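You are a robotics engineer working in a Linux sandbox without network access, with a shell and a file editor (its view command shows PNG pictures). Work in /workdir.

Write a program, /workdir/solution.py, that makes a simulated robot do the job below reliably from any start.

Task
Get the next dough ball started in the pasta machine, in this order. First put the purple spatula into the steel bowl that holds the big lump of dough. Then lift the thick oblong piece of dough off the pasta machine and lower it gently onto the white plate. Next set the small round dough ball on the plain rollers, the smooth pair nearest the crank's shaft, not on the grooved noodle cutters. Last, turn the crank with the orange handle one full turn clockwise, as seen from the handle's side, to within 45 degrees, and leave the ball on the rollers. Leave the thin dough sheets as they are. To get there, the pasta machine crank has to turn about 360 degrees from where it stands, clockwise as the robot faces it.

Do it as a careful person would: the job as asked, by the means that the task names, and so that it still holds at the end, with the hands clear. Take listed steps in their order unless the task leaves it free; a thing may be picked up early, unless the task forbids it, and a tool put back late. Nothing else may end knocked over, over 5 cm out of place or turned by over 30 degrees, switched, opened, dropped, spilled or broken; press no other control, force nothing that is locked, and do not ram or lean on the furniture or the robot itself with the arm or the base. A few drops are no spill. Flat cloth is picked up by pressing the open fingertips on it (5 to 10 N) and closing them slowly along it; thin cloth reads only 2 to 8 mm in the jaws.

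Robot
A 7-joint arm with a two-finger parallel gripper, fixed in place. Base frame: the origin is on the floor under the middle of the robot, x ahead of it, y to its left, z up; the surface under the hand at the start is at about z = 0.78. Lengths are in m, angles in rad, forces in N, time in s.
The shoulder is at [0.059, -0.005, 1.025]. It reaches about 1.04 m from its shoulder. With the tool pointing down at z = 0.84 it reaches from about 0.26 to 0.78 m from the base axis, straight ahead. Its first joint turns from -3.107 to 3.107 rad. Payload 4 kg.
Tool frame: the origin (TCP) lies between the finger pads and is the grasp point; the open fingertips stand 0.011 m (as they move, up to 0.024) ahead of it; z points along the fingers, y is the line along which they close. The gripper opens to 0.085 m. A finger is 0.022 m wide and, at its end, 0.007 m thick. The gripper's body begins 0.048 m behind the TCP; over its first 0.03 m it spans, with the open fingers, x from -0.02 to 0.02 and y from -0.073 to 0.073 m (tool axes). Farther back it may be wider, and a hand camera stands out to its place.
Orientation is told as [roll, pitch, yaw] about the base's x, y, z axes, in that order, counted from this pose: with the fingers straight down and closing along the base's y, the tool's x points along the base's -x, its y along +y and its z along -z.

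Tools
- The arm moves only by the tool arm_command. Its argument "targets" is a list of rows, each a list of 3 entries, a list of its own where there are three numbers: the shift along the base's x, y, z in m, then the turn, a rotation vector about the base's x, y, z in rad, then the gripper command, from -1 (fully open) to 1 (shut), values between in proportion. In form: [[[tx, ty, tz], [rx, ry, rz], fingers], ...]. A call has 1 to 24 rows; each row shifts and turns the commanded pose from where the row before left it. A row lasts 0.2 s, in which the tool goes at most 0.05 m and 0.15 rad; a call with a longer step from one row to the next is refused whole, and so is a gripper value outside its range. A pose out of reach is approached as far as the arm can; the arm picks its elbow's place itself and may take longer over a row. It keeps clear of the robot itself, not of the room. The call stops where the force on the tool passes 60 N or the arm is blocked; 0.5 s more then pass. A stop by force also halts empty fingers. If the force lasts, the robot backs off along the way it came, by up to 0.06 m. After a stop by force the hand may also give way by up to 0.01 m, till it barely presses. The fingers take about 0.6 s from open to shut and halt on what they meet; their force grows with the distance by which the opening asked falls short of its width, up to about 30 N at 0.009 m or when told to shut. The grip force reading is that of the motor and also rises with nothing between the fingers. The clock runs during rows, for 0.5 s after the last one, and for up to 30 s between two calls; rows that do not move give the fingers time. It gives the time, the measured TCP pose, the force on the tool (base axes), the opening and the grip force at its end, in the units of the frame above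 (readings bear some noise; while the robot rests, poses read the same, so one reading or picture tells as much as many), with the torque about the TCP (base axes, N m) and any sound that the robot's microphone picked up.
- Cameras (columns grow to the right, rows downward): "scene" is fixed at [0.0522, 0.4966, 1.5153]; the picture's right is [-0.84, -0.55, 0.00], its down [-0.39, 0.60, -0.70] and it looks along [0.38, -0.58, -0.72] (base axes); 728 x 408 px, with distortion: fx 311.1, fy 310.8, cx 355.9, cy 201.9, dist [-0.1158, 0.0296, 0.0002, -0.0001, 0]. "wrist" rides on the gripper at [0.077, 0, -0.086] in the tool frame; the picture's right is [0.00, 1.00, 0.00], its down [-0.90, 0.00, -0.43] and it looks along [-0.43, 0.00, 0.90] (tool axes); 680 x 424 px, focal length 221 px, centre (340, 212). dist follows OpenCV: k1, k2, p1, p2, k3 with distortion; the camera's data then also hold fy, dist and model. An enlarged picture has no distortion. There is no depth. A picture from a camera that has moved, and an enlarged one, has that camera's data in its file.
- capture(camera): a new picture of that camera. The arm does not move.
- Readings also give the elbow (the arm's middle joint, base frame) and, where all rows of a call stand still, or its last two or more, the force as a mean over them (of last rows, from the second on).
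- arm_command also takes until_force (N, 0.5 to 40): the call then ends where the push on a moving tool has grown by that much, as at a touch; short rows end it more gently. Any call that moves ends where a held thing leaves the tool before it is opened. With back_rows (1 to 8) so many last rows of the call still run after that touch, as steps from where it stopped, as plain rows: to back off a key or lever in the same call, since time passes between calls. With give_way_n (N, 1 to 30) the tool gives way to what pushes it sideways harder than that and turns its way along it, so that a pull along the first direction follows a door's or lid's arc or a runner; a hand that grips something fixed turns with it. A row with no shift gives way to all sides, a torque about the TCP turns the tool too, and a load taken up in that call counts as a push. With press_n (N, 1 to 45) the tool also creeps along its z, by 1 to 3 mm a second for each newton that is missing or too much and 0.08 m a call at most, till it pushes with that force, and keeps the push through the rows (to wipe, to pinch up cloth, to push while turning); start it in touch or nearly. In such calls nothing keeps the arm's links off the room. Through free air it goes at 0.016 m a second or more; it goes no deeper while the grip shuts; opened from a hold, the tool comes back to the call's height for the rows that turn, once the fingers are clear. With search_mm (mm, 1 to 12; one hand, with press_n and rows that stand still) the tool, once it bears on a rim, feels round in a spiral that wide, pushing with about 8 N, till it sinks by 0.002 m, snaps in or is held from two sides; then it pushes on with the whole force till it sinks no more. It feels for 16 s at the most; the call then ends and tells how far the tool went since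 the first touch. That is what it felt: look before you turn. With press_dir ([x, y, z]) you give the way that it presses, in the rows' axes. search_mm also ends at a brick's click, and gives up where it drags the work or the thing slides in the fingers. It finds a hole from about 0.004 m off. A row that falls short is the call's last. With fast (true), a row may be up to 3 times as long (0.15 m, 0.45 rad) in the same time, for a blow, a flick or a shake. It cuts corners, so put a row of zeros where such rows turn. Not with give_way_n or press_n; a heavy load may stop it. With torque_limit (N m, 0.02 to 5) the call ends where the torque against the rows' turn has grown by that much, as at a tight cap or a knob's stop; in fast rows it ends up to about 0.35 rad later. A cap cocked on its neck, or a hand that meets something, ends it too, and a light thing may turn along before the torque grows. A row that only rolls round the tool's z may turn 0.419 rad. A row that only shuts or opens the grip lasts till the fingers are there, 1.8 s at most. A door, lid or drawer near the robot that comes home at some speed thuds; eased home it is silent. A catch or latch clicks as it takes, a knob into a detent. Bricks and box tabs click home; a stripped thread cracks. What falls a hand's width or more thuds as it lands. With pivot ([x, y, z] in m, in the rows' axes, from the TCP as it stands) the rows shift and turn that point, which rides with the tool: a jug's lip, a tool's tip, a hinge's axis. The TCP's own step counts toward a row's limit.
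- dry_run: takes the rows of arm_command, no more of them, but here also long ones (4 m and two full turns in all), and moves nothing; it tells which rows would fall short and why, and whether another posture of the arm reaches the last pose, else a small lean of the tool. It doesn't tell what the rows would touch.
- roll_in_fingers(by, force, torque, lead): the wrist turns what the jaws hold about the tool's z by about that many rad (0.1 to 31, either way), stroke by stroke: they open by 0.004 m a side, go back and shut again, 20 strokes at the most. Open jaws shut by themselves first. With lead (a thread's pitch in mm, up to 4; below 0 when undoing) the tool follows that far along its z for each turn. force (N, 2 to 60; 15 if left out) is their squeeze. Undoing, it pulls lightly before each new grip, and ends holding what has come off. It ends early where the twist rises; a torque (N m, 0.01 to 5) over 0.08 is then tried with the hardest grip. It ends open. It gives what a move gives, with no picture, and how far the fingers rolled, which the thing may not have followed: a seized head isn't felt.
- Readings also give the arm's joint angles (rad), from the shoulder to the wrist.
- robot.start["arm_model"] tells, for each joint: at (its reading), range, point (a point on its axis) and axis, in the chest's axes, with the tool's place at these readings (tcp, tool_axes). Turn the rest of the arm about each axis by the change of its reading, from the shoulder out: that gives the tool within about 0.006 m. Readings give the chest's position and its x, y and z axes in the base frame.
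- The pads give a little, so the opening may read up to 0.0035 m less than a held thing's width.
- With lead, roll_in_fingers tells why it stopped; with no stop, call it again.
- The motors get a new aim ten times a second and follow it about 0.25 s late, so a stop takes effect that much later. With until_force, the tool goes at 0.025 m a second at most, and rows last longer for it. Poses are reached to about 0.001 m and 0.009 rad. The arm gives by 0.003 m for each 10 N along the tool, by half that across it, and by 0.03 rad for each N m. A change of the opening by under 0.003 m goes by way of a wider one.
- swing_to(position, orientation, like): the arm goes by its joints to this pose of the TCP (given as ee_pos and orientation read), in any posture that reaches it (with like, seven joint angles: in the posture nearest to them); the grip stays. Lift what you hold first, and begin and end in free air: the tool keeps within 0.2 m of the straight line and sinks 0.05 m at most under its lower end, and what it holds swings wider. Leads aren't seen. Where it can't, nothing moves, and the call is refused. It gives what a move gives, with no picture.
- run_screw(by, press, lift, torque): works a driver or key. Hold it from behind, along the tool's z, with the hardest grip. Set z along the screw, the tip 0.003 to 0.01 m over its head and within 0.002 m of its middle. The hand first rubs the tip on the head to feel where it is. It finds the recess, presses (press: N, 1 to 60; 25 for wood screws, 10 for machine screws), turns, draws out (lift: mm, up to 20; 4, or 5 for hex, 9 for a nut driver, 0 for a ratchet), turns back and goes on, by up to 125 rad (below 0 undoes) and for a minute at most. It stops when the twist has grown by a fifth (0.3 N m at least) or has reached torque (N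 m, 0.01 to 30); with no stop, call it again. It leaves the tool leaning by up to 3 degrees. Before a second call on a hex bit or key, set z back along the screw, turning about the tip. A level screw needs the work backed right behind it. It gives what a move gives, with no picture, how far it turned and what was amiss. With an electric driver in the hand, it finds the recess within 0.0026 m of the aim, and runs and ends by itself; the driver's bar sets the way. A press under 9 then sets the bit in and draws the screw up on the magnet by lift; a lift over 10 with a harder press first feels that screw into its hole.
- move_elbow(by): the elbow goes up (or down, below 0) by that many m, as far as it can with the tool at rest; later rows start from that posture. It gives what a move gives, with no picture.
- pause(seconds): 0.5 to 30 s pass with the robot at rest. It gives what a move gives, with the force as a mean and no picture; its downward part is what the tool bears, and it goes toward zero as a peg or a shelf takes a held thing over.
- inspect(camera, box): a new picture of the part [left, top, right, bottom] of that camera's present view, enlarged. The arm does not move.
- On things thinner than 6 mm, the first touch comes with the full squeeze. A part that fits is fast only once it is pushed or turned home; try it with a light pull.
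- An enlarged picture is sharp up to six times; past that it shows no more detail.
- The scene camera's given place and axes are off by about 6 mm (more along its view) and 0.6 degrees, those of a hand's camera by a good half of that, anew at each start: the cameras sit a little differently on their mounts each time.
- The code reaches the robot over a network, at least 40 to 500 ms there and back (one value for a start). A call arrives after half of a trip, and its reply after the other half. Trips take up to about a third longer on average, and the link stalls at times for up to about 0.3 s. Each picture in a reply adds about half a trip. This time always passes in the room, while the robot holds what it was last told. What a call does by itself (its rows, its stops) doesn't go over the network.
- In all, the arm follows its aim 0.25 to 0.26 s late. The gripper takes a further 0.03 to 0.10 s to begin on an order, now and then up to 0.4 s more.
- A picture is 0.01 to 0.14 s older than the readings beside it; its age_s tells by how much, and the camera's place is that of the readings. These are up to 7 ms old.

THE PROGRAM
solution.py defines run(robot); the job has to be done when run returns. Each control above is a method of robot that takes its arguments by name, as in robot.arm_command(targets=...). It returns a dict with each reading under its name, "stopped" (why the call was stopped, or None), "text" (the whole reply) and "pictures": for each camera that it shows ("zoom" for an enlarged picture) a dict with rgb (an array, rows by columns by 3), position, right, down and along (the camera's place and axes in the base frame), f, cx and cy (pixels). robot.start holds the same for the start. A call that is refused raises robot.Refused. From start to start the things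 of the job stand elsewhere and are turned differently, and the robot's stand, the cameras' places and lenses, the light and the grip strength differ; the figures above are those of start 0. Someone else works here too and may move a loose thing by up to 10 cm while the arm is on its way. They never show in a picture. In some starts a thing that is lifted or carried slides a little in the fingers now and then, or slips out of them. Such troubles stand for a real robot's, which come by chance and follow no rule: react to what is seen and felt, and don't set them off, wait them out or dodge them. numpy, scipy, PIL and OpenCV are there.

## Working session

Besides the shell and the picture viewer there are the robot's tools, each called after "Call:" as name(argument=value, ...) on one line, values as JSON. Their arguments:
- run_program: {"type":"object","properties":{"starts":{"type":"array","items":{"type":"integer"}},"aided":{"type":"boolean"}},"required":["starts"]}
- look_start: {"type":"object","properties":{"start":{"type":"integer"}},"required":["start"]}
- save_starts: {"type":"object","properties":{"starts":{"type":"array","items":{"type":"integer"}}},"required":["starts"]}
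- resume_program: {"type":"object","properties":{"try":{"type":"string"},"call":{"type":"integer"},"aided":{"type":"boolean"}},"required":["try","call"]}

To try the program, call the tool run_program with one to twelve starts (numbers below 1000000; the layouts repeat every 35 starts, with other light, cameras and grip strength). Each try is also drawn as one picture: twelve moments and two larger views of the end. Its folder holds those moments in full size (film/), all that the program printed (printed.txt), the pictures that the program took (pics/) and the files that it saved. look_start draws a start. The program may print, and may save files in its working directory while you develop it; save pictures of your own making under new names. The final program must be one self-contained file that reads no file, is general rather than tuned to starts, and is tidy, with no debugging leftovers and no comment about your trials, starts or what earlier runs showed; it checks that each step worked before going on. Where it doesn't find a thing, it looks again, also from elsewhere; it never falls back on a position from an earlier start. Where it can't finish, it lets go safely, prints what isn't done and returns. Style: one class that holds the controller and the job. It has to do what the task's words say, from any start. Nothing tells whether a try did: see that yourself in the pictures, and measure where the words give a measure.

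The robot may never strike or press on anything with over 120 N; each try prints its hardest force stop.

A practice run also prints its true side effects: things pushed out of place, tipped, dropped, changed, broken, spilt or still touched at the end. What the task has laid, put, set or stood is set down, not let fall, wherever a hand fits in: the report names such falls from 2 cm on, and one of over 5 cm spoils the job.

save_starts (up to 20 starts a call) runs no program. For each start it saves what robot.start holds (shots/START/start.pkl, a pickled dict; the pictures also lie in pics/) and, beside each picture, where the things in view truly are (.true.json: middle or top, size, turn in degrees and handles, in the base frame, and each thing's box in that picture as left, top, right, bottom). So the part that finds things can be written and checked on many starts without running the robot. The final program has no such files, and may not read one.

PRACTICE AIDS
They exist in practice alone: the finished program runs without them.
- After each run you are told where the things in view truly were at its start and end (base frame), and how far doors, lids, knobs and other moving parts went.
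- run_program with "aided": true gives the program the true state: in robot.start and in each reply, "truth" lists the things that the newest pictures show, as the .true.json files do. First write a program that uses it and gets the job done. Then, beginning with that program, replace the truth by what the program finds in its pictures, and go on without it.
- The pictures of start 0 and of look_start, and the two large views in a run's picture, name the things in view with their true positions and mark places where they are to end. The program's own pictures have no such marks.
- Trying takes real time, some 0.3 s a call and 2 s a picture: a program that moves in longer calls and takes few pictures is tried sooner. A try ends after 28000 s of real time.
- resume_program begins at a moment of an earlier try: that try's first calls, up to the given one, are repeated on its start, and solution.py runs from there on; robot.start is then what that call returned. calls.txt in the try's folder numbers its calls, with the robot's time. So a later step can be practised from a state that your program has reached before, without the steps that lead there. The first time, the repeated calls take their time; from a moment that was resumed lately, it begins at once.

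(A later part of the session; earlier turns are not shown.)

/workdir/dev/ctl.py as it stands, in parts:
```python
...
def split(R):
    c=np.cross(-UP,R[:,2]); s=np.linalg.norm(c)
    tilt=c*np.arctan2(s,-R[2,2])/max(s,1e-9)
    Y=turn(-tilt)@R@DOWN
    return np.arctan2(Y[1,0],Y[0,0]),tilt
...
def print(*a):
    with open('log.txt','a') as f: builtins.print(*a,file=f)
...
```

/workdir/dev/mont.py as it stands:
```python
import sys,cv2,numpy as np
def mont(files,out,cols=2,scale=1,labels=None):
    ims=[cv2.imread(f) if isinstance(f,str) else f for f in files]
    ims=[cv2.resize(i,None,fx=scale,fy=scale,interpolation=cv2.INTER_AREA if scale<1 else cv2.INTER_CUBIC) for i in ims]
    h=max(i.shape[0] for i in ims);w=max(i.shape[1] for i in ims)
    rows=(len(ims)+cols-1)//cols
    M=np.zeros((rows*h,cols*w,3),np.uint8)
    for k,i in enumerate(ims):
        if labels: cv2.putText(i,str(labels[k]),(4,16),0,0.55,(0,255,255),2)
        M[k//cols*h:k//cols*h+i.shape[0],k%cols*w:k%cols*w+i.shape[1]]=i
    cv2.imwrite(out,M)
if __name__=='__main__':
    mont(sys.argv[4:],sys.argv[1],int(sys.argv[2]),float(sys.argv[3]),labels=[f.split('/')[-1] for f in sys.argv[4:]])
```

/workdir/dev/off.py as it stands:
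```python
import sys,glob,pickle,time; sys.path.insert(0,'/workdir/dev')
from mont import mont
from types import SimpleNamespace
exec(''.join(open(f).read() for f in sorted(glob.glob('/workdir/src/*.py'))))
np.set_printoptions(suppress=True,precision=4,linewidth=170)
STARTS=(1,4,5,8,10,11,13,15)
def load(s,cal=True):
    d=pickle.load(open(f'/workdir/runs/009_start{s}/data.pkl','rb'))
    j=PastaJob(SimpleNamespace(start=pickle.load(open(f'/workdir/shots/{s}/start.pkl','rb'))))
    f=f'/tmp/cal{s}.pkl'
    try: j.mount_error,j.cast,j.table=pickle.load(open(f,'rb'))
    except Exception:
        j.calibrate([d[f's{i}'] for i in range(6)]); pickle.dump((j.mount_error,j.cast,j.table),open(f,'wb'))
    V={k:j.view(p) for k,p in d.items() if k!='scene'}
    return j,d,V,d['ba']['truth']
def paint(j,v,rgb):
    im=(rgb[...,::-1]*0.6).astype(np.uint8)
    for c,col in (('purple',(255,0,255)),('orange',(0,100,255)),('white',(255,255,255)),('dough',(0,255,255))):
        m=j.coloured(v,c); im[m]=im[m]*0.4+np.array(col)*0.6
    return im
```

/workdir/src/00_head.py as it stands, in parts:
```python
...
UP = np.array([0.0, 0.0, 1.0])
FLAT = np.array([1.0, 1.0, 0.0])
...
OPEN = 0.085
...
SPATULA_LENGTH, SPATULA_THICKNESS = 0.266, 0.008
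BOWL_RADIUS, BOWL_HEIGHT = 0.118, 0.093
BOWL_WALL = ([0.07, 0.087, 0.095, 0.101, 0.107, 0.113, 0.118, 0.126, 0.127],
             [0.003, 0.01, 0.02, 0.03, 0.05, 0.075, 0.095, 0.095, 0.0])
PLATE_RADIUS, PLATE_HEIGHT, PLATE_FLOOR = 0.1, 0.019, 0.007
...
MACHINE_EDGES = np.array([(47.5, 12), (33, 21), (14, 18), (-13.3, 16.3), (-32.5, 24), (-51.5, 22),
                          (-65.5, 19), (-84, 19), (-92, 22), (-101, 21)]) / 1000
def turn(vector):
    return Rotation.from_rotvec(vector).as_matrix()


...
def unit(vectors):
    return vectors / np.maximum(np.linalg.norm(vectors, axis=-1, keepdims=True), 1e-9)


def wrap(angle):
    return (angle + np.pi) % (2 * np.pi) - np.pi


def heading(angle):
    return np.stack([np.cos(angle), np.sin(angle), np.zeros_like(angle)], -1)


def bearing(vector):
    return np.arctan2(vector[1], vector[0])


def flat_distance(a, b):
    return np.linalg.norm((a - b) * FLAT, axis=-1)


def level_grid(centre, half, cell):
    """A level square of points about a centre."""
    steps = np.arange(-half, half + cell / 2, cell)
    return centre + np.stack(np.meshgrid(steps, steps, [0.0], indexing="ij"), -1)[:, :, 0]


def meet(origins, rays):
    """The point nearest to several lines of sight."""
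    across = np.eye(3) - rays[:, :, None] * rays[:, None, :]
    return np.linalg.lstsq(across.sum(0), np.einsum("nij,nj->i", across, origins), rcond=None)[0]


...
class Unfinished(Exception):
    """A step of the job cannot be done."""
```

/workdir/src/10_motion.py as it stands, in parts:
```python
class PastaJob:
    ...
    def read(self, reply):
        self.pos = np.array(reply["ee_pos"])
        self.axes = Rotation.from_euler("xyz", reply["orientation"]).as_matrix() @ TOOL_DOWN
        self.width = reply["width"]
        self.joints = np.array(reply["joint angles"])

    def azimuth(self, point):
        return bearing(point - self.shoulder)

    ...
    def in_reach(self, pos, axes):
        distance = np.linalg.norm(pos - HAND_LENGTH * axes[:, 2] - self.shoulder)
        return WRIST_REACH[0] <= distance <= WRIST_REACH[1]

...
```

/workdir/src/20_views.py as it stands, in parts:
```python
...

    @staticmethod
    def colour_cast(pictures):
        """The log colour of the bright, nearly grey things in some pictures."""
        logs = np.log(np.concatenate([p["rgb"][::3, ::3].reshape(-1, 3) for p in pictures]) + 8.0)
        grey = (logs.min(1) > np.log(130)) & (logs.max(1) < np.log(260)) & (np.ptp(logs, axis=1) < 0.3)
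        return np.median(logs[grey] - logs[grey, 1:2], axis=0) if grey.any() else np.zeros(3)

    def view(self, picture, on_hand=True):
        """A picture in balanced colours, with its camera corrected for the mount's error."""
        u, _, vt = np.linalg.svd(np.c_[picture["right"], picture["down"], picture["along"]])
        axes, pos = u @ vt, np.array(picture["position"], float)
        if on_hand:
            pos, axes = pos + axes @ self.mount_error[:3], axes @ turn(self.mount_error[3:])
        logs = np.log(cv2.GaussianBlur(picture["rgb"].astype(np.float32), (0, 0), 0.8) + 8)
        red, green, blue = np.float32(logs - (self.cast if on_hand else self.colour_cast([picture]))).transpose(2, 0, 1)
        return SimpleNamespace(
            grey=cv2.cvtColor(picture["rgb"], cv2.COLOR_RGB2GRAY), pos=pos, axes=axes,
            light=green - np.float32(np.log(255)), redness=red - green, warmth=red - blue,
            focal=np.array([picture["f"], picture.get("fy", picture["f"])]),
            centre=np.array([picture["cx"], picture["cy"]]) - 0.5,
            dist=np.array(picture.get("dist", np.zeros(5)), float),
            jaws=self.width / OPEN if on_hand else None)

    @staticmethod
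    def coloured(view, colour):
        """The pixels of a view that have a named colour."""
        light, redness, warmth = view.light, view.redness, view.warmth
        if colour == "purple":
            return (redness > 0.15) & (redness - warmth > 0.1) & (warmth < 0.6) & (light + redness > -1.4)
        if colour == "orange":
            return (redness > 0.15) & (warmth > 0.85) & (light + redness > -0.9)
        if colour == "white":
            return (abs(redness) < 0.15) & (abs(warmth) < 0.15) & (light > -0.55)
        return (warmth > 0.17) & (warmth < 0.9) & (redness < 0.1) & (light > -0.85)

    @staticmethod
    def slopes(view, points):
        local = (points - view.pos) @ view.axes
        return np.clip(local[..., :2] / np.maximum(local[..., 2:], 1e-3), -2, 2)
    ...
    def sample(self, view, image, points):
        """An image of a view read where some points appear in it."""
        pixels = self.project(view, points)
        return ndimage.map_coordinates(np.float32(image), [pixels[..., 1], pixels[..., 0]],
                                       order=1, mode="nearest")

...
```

```bash
cd /workdir && python - <<'E'
p='/workdir/src/20_views.py'; s=open(p).read()
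a=s.index('    @staticmethod\n    def colour_cast'); b=s.index('    @staticmethod\n    def slopes')
s=s[:a]+'''    @staticmethod
    def colour_cast(pictures):
        """How far a camera leans from blue to red, read off the green wall and cloth."""
        pixels = np.concatenate([picture["rgb"][::3, ::3].reshape(-1, 3) for picture in pictures])
        red, green, blue = np.log(pixels.T + 8.0)
        leans = (red - blue)[(green - np.maximum(red, blue) > 0.2) & (green > np.log(70))]
        return float(np.median(leans)) if len(leans) else 0.0

    def view(self, picture, on_hand=True):
        """A picture as balanced log colours, with its camera corrected for the mount's error."""
        u, _, vt = np.linalg.svd(np.c_[picture["right"], picture["down"], picture["along"]])
        axes, pos = u @ vt, np.array(picture["position"], float)
        if on_hand:
            pos, axes = pos + axes @ self.mount_error[:3], axes @ turn(self.mount_error[3:])
        cast = self.cast if on_hand else self.colour_cast([picture])
        smooth = cv2.GaussianBlur(np.float32(picture["rgb"]), (0, 0), 0.8)
        red, green, blue = cv2.split(np.log((smooth + 8) / 255))
        return SimpleNamespace(
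            grey=cv2.cvtColor(picture["rgb"], cv2.COLOR_RGB2GRAY), pos=pos, axes=axes,
            light=green, redness=red - green - cast / 2, warmth=red - blue - cast,
            focal=np.array([picture["f"], picture.get("fy", picture["f"])]),
            centre=np.array([picture["cx"], picture["cy"]]) - 0.5,
            dist=np.array(picture.get("dist", np.zeros(5)), float),
            jaws=self.width / OPEN if on_hand else None)

    @staticmethod
    def coloured(view, colour):
        """The pixels of a view that have a named colour."""
        light, redness, warmth = view.light, view.redness, view.warmth
        if colour == "purple":
            return (redness > 0.12) & (warmth < 0.05 + 0.33 * redness) & (light + redness > -1.2)
        if colour == "orange":
            return (warmth + np.maximum(redness, 0) > 0.95) & (redness > -0.3) & (light > -0.95)
        if colour == "white":
            return (abs(redness) < 0.2) & (abs(warmth) < 0.17) & (light > -0.55)
        return (warmth > 0.21) & (warmth < 0.85) & (redness < 0.14) & (light > -0.9)

'''+s[b:]
open(p,'w').write(s)
E
cat > src/30_find.py <<'E'
    # ---- Finding things ----

    def patches(self, view, colour, least=30):
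        """The rays and mean redness of each whole patch of a colour in a view."""
        mask = cv2.morphologyEx(np.uint8(self.coloured(view, colour)), cv2.MORPH_CLOSE, np.ones((5, 5)))
        count, labels, stats, _ = cv2.connectedComponentsWithStats(mask)
        for label in 1 + np.flatnonzero(stats[1:count, cv2.CC_STAT_AREA] >= least):
            rows, columns = np.nonzero(labels == label)
            yield self.rays(view, np.c_[columns, rows]), view.redness[rows, columns].mean()

    @staticmethod
    def outline(view, rays, height):
        """A patch as it would lie at a height: its middle, long direction, length and width."""
        if rays[:, 2].max() > -0.2 or view.pos[2] < height + 0.03:
            return None
        points = view.pos + rays * (height - view.pos[2]) / rays[:, 2:]
        areas = (rays @ view.axes[:, 2] / -rays[:, 2]) ** 3
        middle = np.average(points, 0, areas)
        along = np.r_[np.linalg.eigh(np.cov(points[:, :2].T, aweights=areas))[1][:, 1], 0]
        s, t = (points - middle) @ along, (points - middle) @ np.cross(UP, along)
        return SimpleNamespace(eye=view.pos, middle=middle, along=along, s=s, t=t,
                               length=np.ptp(s), width=np.ptp(t))

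    def find_spatula(self, views):
        """The spatula's middle and the direction from there to its handle's end, or None."""
        sights = []
        for view in views:
            for rays, _ in self.patches(view, "purple", 100):
                shape = self.outline(view, rays, self.table + 0.006)
                if shape is None or not (0.2 < shape.length < 0.55 and shape.width > 0.03):
                    continue
                share = (shape.s - shape.s.min()) / shape.length
                if shape.t[share > 0.6].std() > shape.t[share < 0.4].std():
                    share = 1 - share
                stem = (share > 0.55) & (share < 0.95)
                line = np.polyfit(shape.s[stem], shape.t[stem], 1)
                ends = [shape.middle + s * shape.along + np.polyval(line, s) * np.cross(UP, shape.along)
                        for s in shape.s[[share.argmin(), share.argmax()]]]
                sights.append((view.pos, np.array(ends)))
        poses = [(0.008, ends) for _, ends in sights]
        for one, other in itertools.combinations(sights, 2):
            eyes = np.array([one[0], other[0]])
            if np.linalg.norm(eyes[0] - eyes[1]) > 0.05:
                rays = unit(np.stack([one[1], other[1]], 1) - eyes)
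                ends = np.array([meet(eyes, pair) for pair in rays])
                poses.append((np.linalg.norm(np.cross(ends[:, None] - eyes, rays), axis=-1).max(), ends))
        poses = [(doubt + abs(np.linalg.norm(ends[1] - ends[0]) - SPATULA_LENGTH) / 2, ends)
                 for doubt, ends in poses if ends[:, 2].min() > self.table - 0.02]
        doubt, ends = min(poses, key=lambda pose: pose[0], default=(1, None))
        return (ends.mean(0), unit(ends[1] - ends[0])) if doubt < 0.016 else None

    def ring_score(self, views, channel, centres, radius, gap, sphere):
        """How fully a channel drops outward across a circle about each centre, at most 1."""
        angles = np.linspace(0, 2 * np.pi, 32, endpoint=False)
        total, count = 0, 10
        for view in views:
            spokes = heading(angles)
            if sphere:
                sight = unit(centres - view.pos)[:, None]
                side = unit(np.cross(sight, view.axes[:, 0]))
                spokes = spokes[:, :1] * side + spokes[:, 1:2] * np.cross(sight, side)
            inner, outer = (centres[:, None] + (radius + d) * spokes for d in (-gap, gap))
            seen = self.seen(view, inner) & self.seen(view, outer)
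            image = channel(view)
            drop = self.sample(view, image, inner) - self.sample(view, image, outer)
            total, count = total + (seen * drop / (abs(drop) + 0.1)).sum(1), count + seen.sum(1)
        return total / count

    def find_round(self, views, around, half, colour, channel, radius, sphere=False):
        """The centre of a round thing at the height of `around` and within `half` of it, or None."""
        cell = min(radius / 4, 0.01)
        grid = level_grid(around, half, cell)
        filled = ndimage.uniform_filter(self.share(views, colour, grid), int(radius / cell))
        centres = grid[filled > 0.25]
        for gap in (cell, 0.004, 0.0025):
            if not len(centres):
                return None
            scores = self.ring_score(views, channel, centres, radius, gap, sphere)
            if gap == cell:
                self.last_score = scores.max()
            if gap == cell and scores.max() < 0.25:
                return None
            best = centres[scores.argmax()]
            weights = np.maximum(scores - 0.85 * scores.max(), 0) * (flat_distance(centres, best) < 2 * gap)
            found = np.average(centres, 0, weights + 1e-12)
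            centres = level_grid(found, 1.5 * gap, gap / 4).reshape(-1, 3)
        return found

    def find_plate(self, views, around, half):
        around = around * FLAT + (self.table + PLATE_HEIGHT) * UP
        return self.find_round(views, around, half, "white", lambda v: v.light, PLATE_RADIUS)

    def find_bowl(self, views, around, half):
        around = around * FLAT + (self.table + BOWL_HEIGHT) * UP
        return self.find_round(views, around, half, "dough", lambda v: v.warmth, BOWL_RADIUS)

    def find_ball(self, views, around, half):
        return self.find_round(views, around, half, "dough", lambda v: v.warmth + v.light / 2,
                               BALL_RADIUS, sphere=True)

    def find_oblongs(self, views, colour, length, width, redness=(-9, 9)):
        """Things of a colour and size over the table that two views agree on, likeliest first."""
        patches = [(view, rays) for view in views for rays, red in self.patches(view, colour)
                   if redness[0] < red < redness[1]]
        found = []
        for pair in itertools.combinations(patches, 2):
            eyes = np.array([view.pos for view, _ in pair])
            sights = unit(np.array([rays.mean(0) for _, rays in pair]))
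            middle = meet(eyes, sights)
            miss = np.linalg.norm(np.cross(middle - eyes[0], sights[0]))
            if np.linalg.norm(np.cross(*sights)) < 0.15 or miss > 0.008 or not -0.02 < middle[2] - self.table < 0.22:
                continue
            shapes = [self.outline(view, rays, middle[2]) for view, rays in pair]
            if None not in shapes:
                misfit = miss + max(abs(s.length - length) + abs(s.width - width) for s in shapes)
                along = unit(shapes[0].along + shapes[1].along * np.sign(shapes[0].along @ shapes[1].along))
                found.append(SimpleNamespace(misfit=misfit, middle=middle, along=along))
        return sorted((f for f in found if f.misfit < 0.04), key=lambda f: f.misfit)

    def find_handle(self, views):
        found = self.find_oblongs(views, "orange", 0.08, 0.025, (0.15, 9))
        return found[0] if found else None

    def edge_score(self, views, origin, yaw, offsets, gap):
        """How well the machine's long edges match some views, for each sideways offset."""
        frame = turn(yaw * UP)
        lines = np.linspace(-0.06, 0.06, 24)[:, None, None] * frame[:, 0] + MACHINE_EDGES @ frame[:, 1:].T
        points = origin + lines + np.reshape(offsets, (-1, 1, 1, 1)) * frame[:, 1]
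        score = 0
        for view in views:
            image = view.light + view.redness / 2
            step = (self.sample(view, image, points + gap * frame[:, 1])
                    - self.sample(view, image, points - gap * frame[:, 1]))
            step = self.seen(view, points) * step / (abs(step) + 0.25)
            score = score + abs(step.reshape(len(points), 4, 6, -1).mean(2)).mean((1, 2))
        return score / len(views)

    def fit_machine(self, views, origin, yaw, half):
        """The origin and yaw near a guess at which the machine's edges match, or None."""
        offsets, yaws = np.arange(-half, half, 0.001), yaw + np.arange(-0.1, 0.101, 0.0125)
        scores = np.array([self.edge_score(views, origin, y, offsets, 0.0012) for y in yaws])
        i, k = np.unravel_index(scores.argmax(), scores.shape)
        side = heading(yaws[i] + np.pi / 2)

        def pose(x):
            return origin + (offsets[k] + x[0] / 1000) * side + x[1] / 1000 * UP, yaws[i] + x[2] / 100

        fit = minimize(lambda x: 0.002 * x[1] ** 2 - self.edge_score(views, *pose(x), 0.0, 0.0007)[0],
                       np.zeros(3), method="Nelder-Mead",
                       options={"initial_simplex": np.r_[np.eye(3), [np.zeros(3)]], "xatol": 0.03})
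        self.last_score = (-fit.fun, scores.max(), np.sort(scores.max(0)[abs(offsets - offsets[k]) > 0.003])[-1])
        return pose(fit.x) if -fit.fun > 0.3 else None

E
rm /tmp/cal*.pkl; cat > dev/t10.py <<'E'
from off import *
for s in STARTS:
    j,d,V,T=load(s); S=[V[f's{i}'] for i in range(6)]; C=lambda n:np.array(T[n]['centre'])
    print('start',s,round(j.table,4)); t=time.time()
    for nm,vs in (('survey',S),('sp',[V['sp']])):
        r=j.find_spatula(vs); print('  spat',nm,r and (np.round((r[0]-C('purple spatula'))*1000,1),round(np.degrees(wrap(bearing(r[1])-np.radians(T['purple spatula']['yaw']))),1),round(r[1][2],3)),end='')
    print(round(time.time()-t,1))
    c=j.shoulder*FLAT+0.45*heading(j.azimuth(C('purple spatula')))
    E=lambda r,n: (None if r is None else np.round((r-C(n))[:2]*1000,1),round(j.last_score,2),round(time.time()-t,1))
    print('  plate',*E(j.find_plate(S,c,0.6),'side plate'),'bowl',*E(j.find_bowl(S,c,0.6),'floury dough bowl'),*E(j.find_bowl([V['b1']],C('floury dough bowl'),0.12),'floury dough bowl'))
    z=(j.table+0.016)*UP
    print('  ball',*E(j.find_ball(S,c+z,0.6),'dough ball'),*E(j.find_ball([V['ba']],C('dough ball')*FLAT+z,0.1),'dough ball'))
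    r=T['pasta machine rollers']; yaw=np.radians(r['yaw']+90); O=np.array(r['top'])-0.013*UP; M=turn(yaw*UP)
    for vs in (S,[V['h0'],V['h1']]):
        h=j.find_handle(vs); print('  handle',h and (np.round((h.middle-T['pasta machine crank']['handles'][0])@M*1000,1),round(np.degrees(wrap(2*(bearing(h.along)-yaw))/2),1),round(h.misfit,3)),end='')
    print(round(time.time()-t,1))
    r=j.fit_machine([V['m0'],V['m1']],O*FLAT+(j.table+0.1)*UP+0.03*M[:,1],yaw+0.03,0.1); print('  machine',r and (np.round((r[0]-O)@M*1000,1),round(np.degrees(r[1]-yaw),2)),np.round(j.last_score,2),round(time.time()-t,1))
E
python dev/t10.py
```

```text
start 1 0.7803
  spat survey (array([-0.2, -0.2,  0.5]), np.float64(0.4), np.float64(0.007))  spat sp (array([-0.3,  0.6,  2.3]), np.float64(0.5), np.float64(0.0))0.0
  plate [-0.5 -1. ] 0.88 0.2 bowl [ 1.7 -2.6] 0.7 0.5 [ 0.6 -1.7] 0.5 0.5
  ball [2.5 2.2] 0.71 1.5 [1.4 2.7] 0.62 1.5
  handle (array([-0.4, -0.4,  0.1]), np.float64(1.4), np.float64(0.016))  handle (array([-0.2,  1.1,  1.7]), np.float64(0.8), np.float64(0.019))1.6
  machine (array([ 0.2, -0.9,  0.4]), np.float64(0.28)) [0.54 0.6  0.44] 2.6
start 4 0.7799
  spat survey (array([-0.3, -0.3,  0.3]), np.float64(0.5), np.float64(-0.003))  spat sp (array([-0. ,  0.2,  1.9]), np.float64(0.5), np.float64(0.0))0.0
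  plate [-0.1  0.4] 0.88 0.3 bowl [ 2.4 -0.9] 0.67 0.5 [ 0.6 -1. ] 0.59 0.6
  ball [0.3 2.8] 0.63 1.7 [-0.8  2.2] 0.64 1.8
  handle (array([-1. ,  1.6,  1.1]), np.float64(-0.1), np.float64(0.015))  handle (array([-0. ,  0.2, -0.7]), np.float64(-0.0), np.float64(0.013))1.8
  machine (array([ 0.1,  0. , -0.1]), np.float64(0.25)) [0.54 0.59 0.43] 2.8
start 5 0.7814
  spat survey (array([-0.5,  0.4, -2.2]), np.float64(0.2), np.float64(-0.01))  spat sp (array([-0.5, -0.3,  0.4]), np.float64(0.2), np.float64(0.0))0.0
  plate [-0.1  0.2] 0.88 0.3 bowl [ 1.3 -0.2] 0.7 0.5 [1.  0.4] 0.56 0.6
  ball [-1.6  2.5] 0.72 2.1 [-1.7  3.1] 0.62 2.1
  handle (array([-0.4,  1.8,  1.7]), np.float64(2.1), np.float64(0.017))  handle (array([0.5, 1.6, 3.9]), np.float64(0.6), np.float64(0.018))2.3
  machine (array([ 0.2, -0.1, -0.1]), np.float64(0.24)) [0.57 0.58 0.43] 3.7
start 8 0.7788
  spat survey (array([-0.6,  0.5, -2.7]), np.float64(0.4), np.float64(0.022))  spat sp (array([ 0.5,  1.3, -0.2]), np.float64(0.1), np.float64(0.0))0.0
  plate [-0.6  1.2] 0.87 0.4 bowl [1.  0.9] 0.66 0.7 [-0.4  0.2] 0.53 0.7
  ball [0.5 5.1] 0.7 2.1 [-0.2  4.4] 0.62 2.1
  handle (array([-0.9,  1.8,  0.3]), np.float64(-0.4), np.float64(0.013))  handle (array([0.3, 2.2, 2.8]), np.float64(0.7), np.float64(0.019))2.2
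  machine (array([ 0.2, -0. , -0.6]), np.float64(0.19)) [0.56 0.62 0.45] 3.3
start 10 0.7814
  spat survey (array([-0.2,  1. ,  1.3]), np.float64(0.2), np.float64(0.0))  spat sp (array([ 0.2, -0.5,  3.4]), np.float64(0.2), np.float64(0.0))0.0
  plate [0.3 0.5] 0.89 0.4 bowl [2.7 0.8] 0.7 0.7 [1.4 0.4] 0.56 0.7
  ball [-0.2  4.2] 0.73 2.2 [-1.5  4.2] 0.63 2.2
  handle (array([-0.7,  1.1,  0.5]), np.float64(2.6), np.float64(0.015))  handle (array([-0.2,  0.8, -1. ]), np.float64(-0.1), np.float64(0.012))2.3
  machine (array([0.1, 0.3, 0.8]), np.float64(0.42)) [0.52 0.57 0.42] 3.4
start 11 0.7809
  spat survey (array([ 1. ,  1. , -0.6]), np.float64(0.4), np.float64(0.017))  spat sp (array([0. , 0.9, 2.9]), np.float64(0.9), np.float64(0.0))0.0
  plate [0.7 0.4] 0.89 0.3 bowl [2.1 0.5] 0.72 0.5 [0.8 0.2] 0.51 0.5
  ball [-0.4  3.6] 0.76 1.6 [-0.8  3.7] 0.63 1.6
  handle (array([-2.1, -0.8, -3.9]), np.float64(1.0), np.float64(0.014))  handle (array([-0.9,  1.4, -0.1]), np.float64(0.4), np.float64(0.014))1.7
  machine (array([ 0.1,  0.5, -0.4]), np.float64(0.3)) [0.55 0.59 0.44] 3.0
start 13 0.7804
  spat survey (array([-0.9,  0.1,  0.5]), np.float64(0.2), np.float64(-0.003))  spat sp (array([-0.9, -0.4,  2.4]), np.float64(0.3), np.float64(0.0))0.0
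  plate [-0.7 -0.4] 0.87 0.3 bowl [1.1 0. ] 0.72 0.5 [ 0.  -0.5] 0.55 0.5
  ball [-1.9  1.2] 0.75 1.7 [-1.2  2.3] 0.67 1.7
  handle (array([-0.3,  0.3, -0.8]), np.float64(0.7), np.float64(0.014))  handle (array([0.2, 0.8, 3.3]), np.float64(0.2), np.float64(0.019))1.8
  machine (array([ 0.2, -0.3, -0.3]), np.float64(0.43)) [0.55 0.58 0.44] 3.0
start 15 0.7828
  spat survey (array([-0.1, -0.3,  1.1]), np.float64(0.2), np.float64(-0.009))  spat sp (array([ 2.1, -0.7,  4.8]), np.float64(0.5), np.float64(0.0))0.0
  plate [ 0.1 -0.2] 0.86 0.3 bowl [ 1.7 -1.5] 0.7 0.6 [ 2.1 -0.8] 0.58 0.6
  ball [-1.7  3.1] 0.71 1.5 [-1.  2.] 0.67 1.5
  handle (array([-0.6,  0.6,  0.1]), np.float64(2.0), np.float64(0.017))  handle (array([-0.3,  2.1,  0.5]), np.float64(0.4), np.float64(0.016))1.6
  machine (array([0.1, 0. , 0.6]), np.float64(0.28)) [0.54 0.54 0.42] 2.8
```

```bash
cd /workdir && cat > src/40_plan.py <<'E'
    # ---- Planning ----

    def lump_heights(self, views):
        """A map of the heights in the bowl, from the level at which the views' textures agree."""
        grid = level_grid(self.bowl * FLAT + self.table * UP, 0.116, 0.002)
        radii = flat_distance(grid, self.bowl)
        wall = np.interp(radii, *BOWL_WALL)
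        textures = []
        for view in views:
            size = view.focal[0] / np.linalg.norm(self.bowl - view.pos) / 1000
            grey = np.float32(view.grey)
            texture = cv2.GaussianBlur(grey, (0, 0), 0.8 * size) - cv2.GaussianBlur(grey, (0, 0), 4 * size)
            texture /= np.sqrt(cv2.GaussianBlur(texture ** 2, (0, 0), 4 * size) + 0.5)
            textures.append(texture * ~ndimage.binary_dilation(self.coloured(view, "purple"), iterations=4))
        levels, agreement = np.arange(0, 0.125, 0.002), []
        for level in levels:
            points = grid + level * UP
            seen = [self.seen(v, points) * self.sample(v, t, points) for v, t in zip(views, textures)]
            agreement.append(ndimage.gaussian_filter(sum(a * b for a, b in itertools.combinations(seen, 2)), 2.5))
        heights = ndimage.median_filter(levels[np.argmax(agreement, 0)], 7)
        lump = ndimage.gaussian_filter(self.share(views, "dough", grid + heights[..., None] * UP), 2) > 0.5
        lump = ndimage.binary_fill_holes(ndimage.binary_opening(lump & (radii < 0.102), iterations=4))
        return np.maximum(wall, heights * lump)

    def spatula_rest(self, heights, ahead):
        """Where the spatula lies deepest in the bowl: its middle and the way to its handle's end.

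        The hand, whose camera is `ahead` (1) or behind (-1) on that way, must reach the place,
        and the handle must leave room over the plate and the ball.
        """
        blade = [(s, t) for s in np.arange(-0.122, -0.04, 0.01) for t in (-0.027, -0.013, 0, 0.013, 0.027)]
        stem = [(s, t) for s in np.arange(-0.04, 0.134, 0.005) for t in (-0.009, 0.009)]
        s, t = np.array([(-0.133, -0.015), (-0.133, 0.015)] + blade + stem).T
        way, aside, out, pitch = (a.reshape(-1, 1) for a in np.meshgrid(
            np.arange(0, 2 * np.pi, np.pi / 16), np.arange(-0.07, 0.071, 0.01),
            np.arange(0.015, 0.07, 0.01), np.arange(0.05, 0.5, 0.075)))
        points = (out + s * np.cos(pitch))[..., None] * heading(way) + (aside + t)[..., None] * heading(way + np.pi / 2)
        radii = np.linalg.norm(points, axis=-1)
        inside = ndimage.map_coordinates(heights, (points[..., :2].transpose(2, 0, 1) + 0.116) / 0.002, order=1)
        level = (np.maximum(inside, np.interp(radii, *BOWL_WALL)) - s * np.sin(pitch)).max(1) + SPATULA_THICKNESS / 2
        middles = self.bowl * FLAT + (out * heading(way[:, 0]) + aside * heading(way[:, 0] + np.pi / 2))
        middles[:, 2] = self.table + level
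        alongs = heading(way[:, 0]) * np.cos(pitch) + UP * np.sin(pitch)
        cost = level - 0.018 * alongs[:, 2] + 0.6 * np.maximum(flat_distance(middles, self.bowl) - 0.062, 0)
        cost += radii[:, s < -0.04].max(1) > 0.111
        cost += abs(wrap(way[:, 0] + np.pi * (ahead < 0) - self.azimuth(self.bowl))) > 2.7
        ends = middles + alongs * SPATULA_LENGTH / 2
        if self.plate is not None:
            cost += 0.3 * np.maximum(0.14 - flat_distance(ends, self.plate), 0)
        if self.ball is not None:
            cost += 0.3 * np.maximum(0.14 - flat_distance(ends, self.ball - 0.07 * heading(self.azimuth(self.ball))), 0)
        for best in np.argsort(cost)[:2000]:
            if self.in_reach(middles[best] + 0.09 * UP, self.spatula_axes(alongs[best], ahead)):
                return middles[best], alongs[best]
        raise Unfinished("the bowl is out of reach")

    @staticmethod
    def spatula_axes(along, ahead):
        """Tool axes for a grip across the spatula's handle from above."""
        across = unit(np.cross(-UP, ahead * along))
        return np.c_[ahead * along, across, np.cross(ahead * along, across)]

E
cat > dev/t11.py <<'E'
from off import *
ims=[]
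for s in STARTS:
    j,d,V,T=load(s); C=lambda n:np.array(T[n]['centre']); t=time.time()
    vs=[V[f'b{i}'] for i in range(3)]
    j.bowl=j.find_bowl(vs,C('floury dough bowl'),0.1); j.plate=C('side plate'); j.ball=C('dough ball')
    H=j.lump_heights(vs); m,a=j.spatula_rest(H,1)
    print(s,H.max(),round(m[2]-j.table,3),round(flat_distance(m,j.bowl),3),np.degrees(bearing(a)).round(),np.degrees(np.arcsin(a[2])).round(),round(time.time()-t,1))
    im=cv2.resize(cv2.applyColorMap(np.clip(H[::-1,::-1]*2100,0,255).astype(np.uint8),cv2.COLORMAP_JET),(424,424),interpolation=0)
    px=lambda p:(int(212-(p-j.bowl)[1]*1812),int(212-(p-j.bowl)[0]*1812))
    cv2.line(im,px(m-0.133*a),px(m+0.133*a),(255,255,255),3); cv2.circle(im,px(m),6,(0,0,0),-1); cv2.line(im,px(m-0.133*a),px(m-0.04*a),(255,0,255),9)
    ims+=[im,cv2.resize(d['b1']['rgb'][:,100:524,::-1],(424,424))]
mont(ims,'dev/a.png',4,0.8)
E
python dev/t11.py
```

```text
1 0.11 0.091 0.067 -11.0 11.0 2.4
4 0.11 0.1 0.053 79.0 16.0 1.3
5 0.11 0.09 0.067 34.0 11.0 1.5
8 0.112 0.094 0.053 -67.0 11.0 1.7
10 0.11 0.089 0.067 22.0 11.0 1.7
11 0.11 0.095 0.053 -135.0 16.0 1.3
13 0.11 0.089 0.067 -135.0 11.0 2.1
15 0.108 0.088 0.067 -135.0 11.0 1.3
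```

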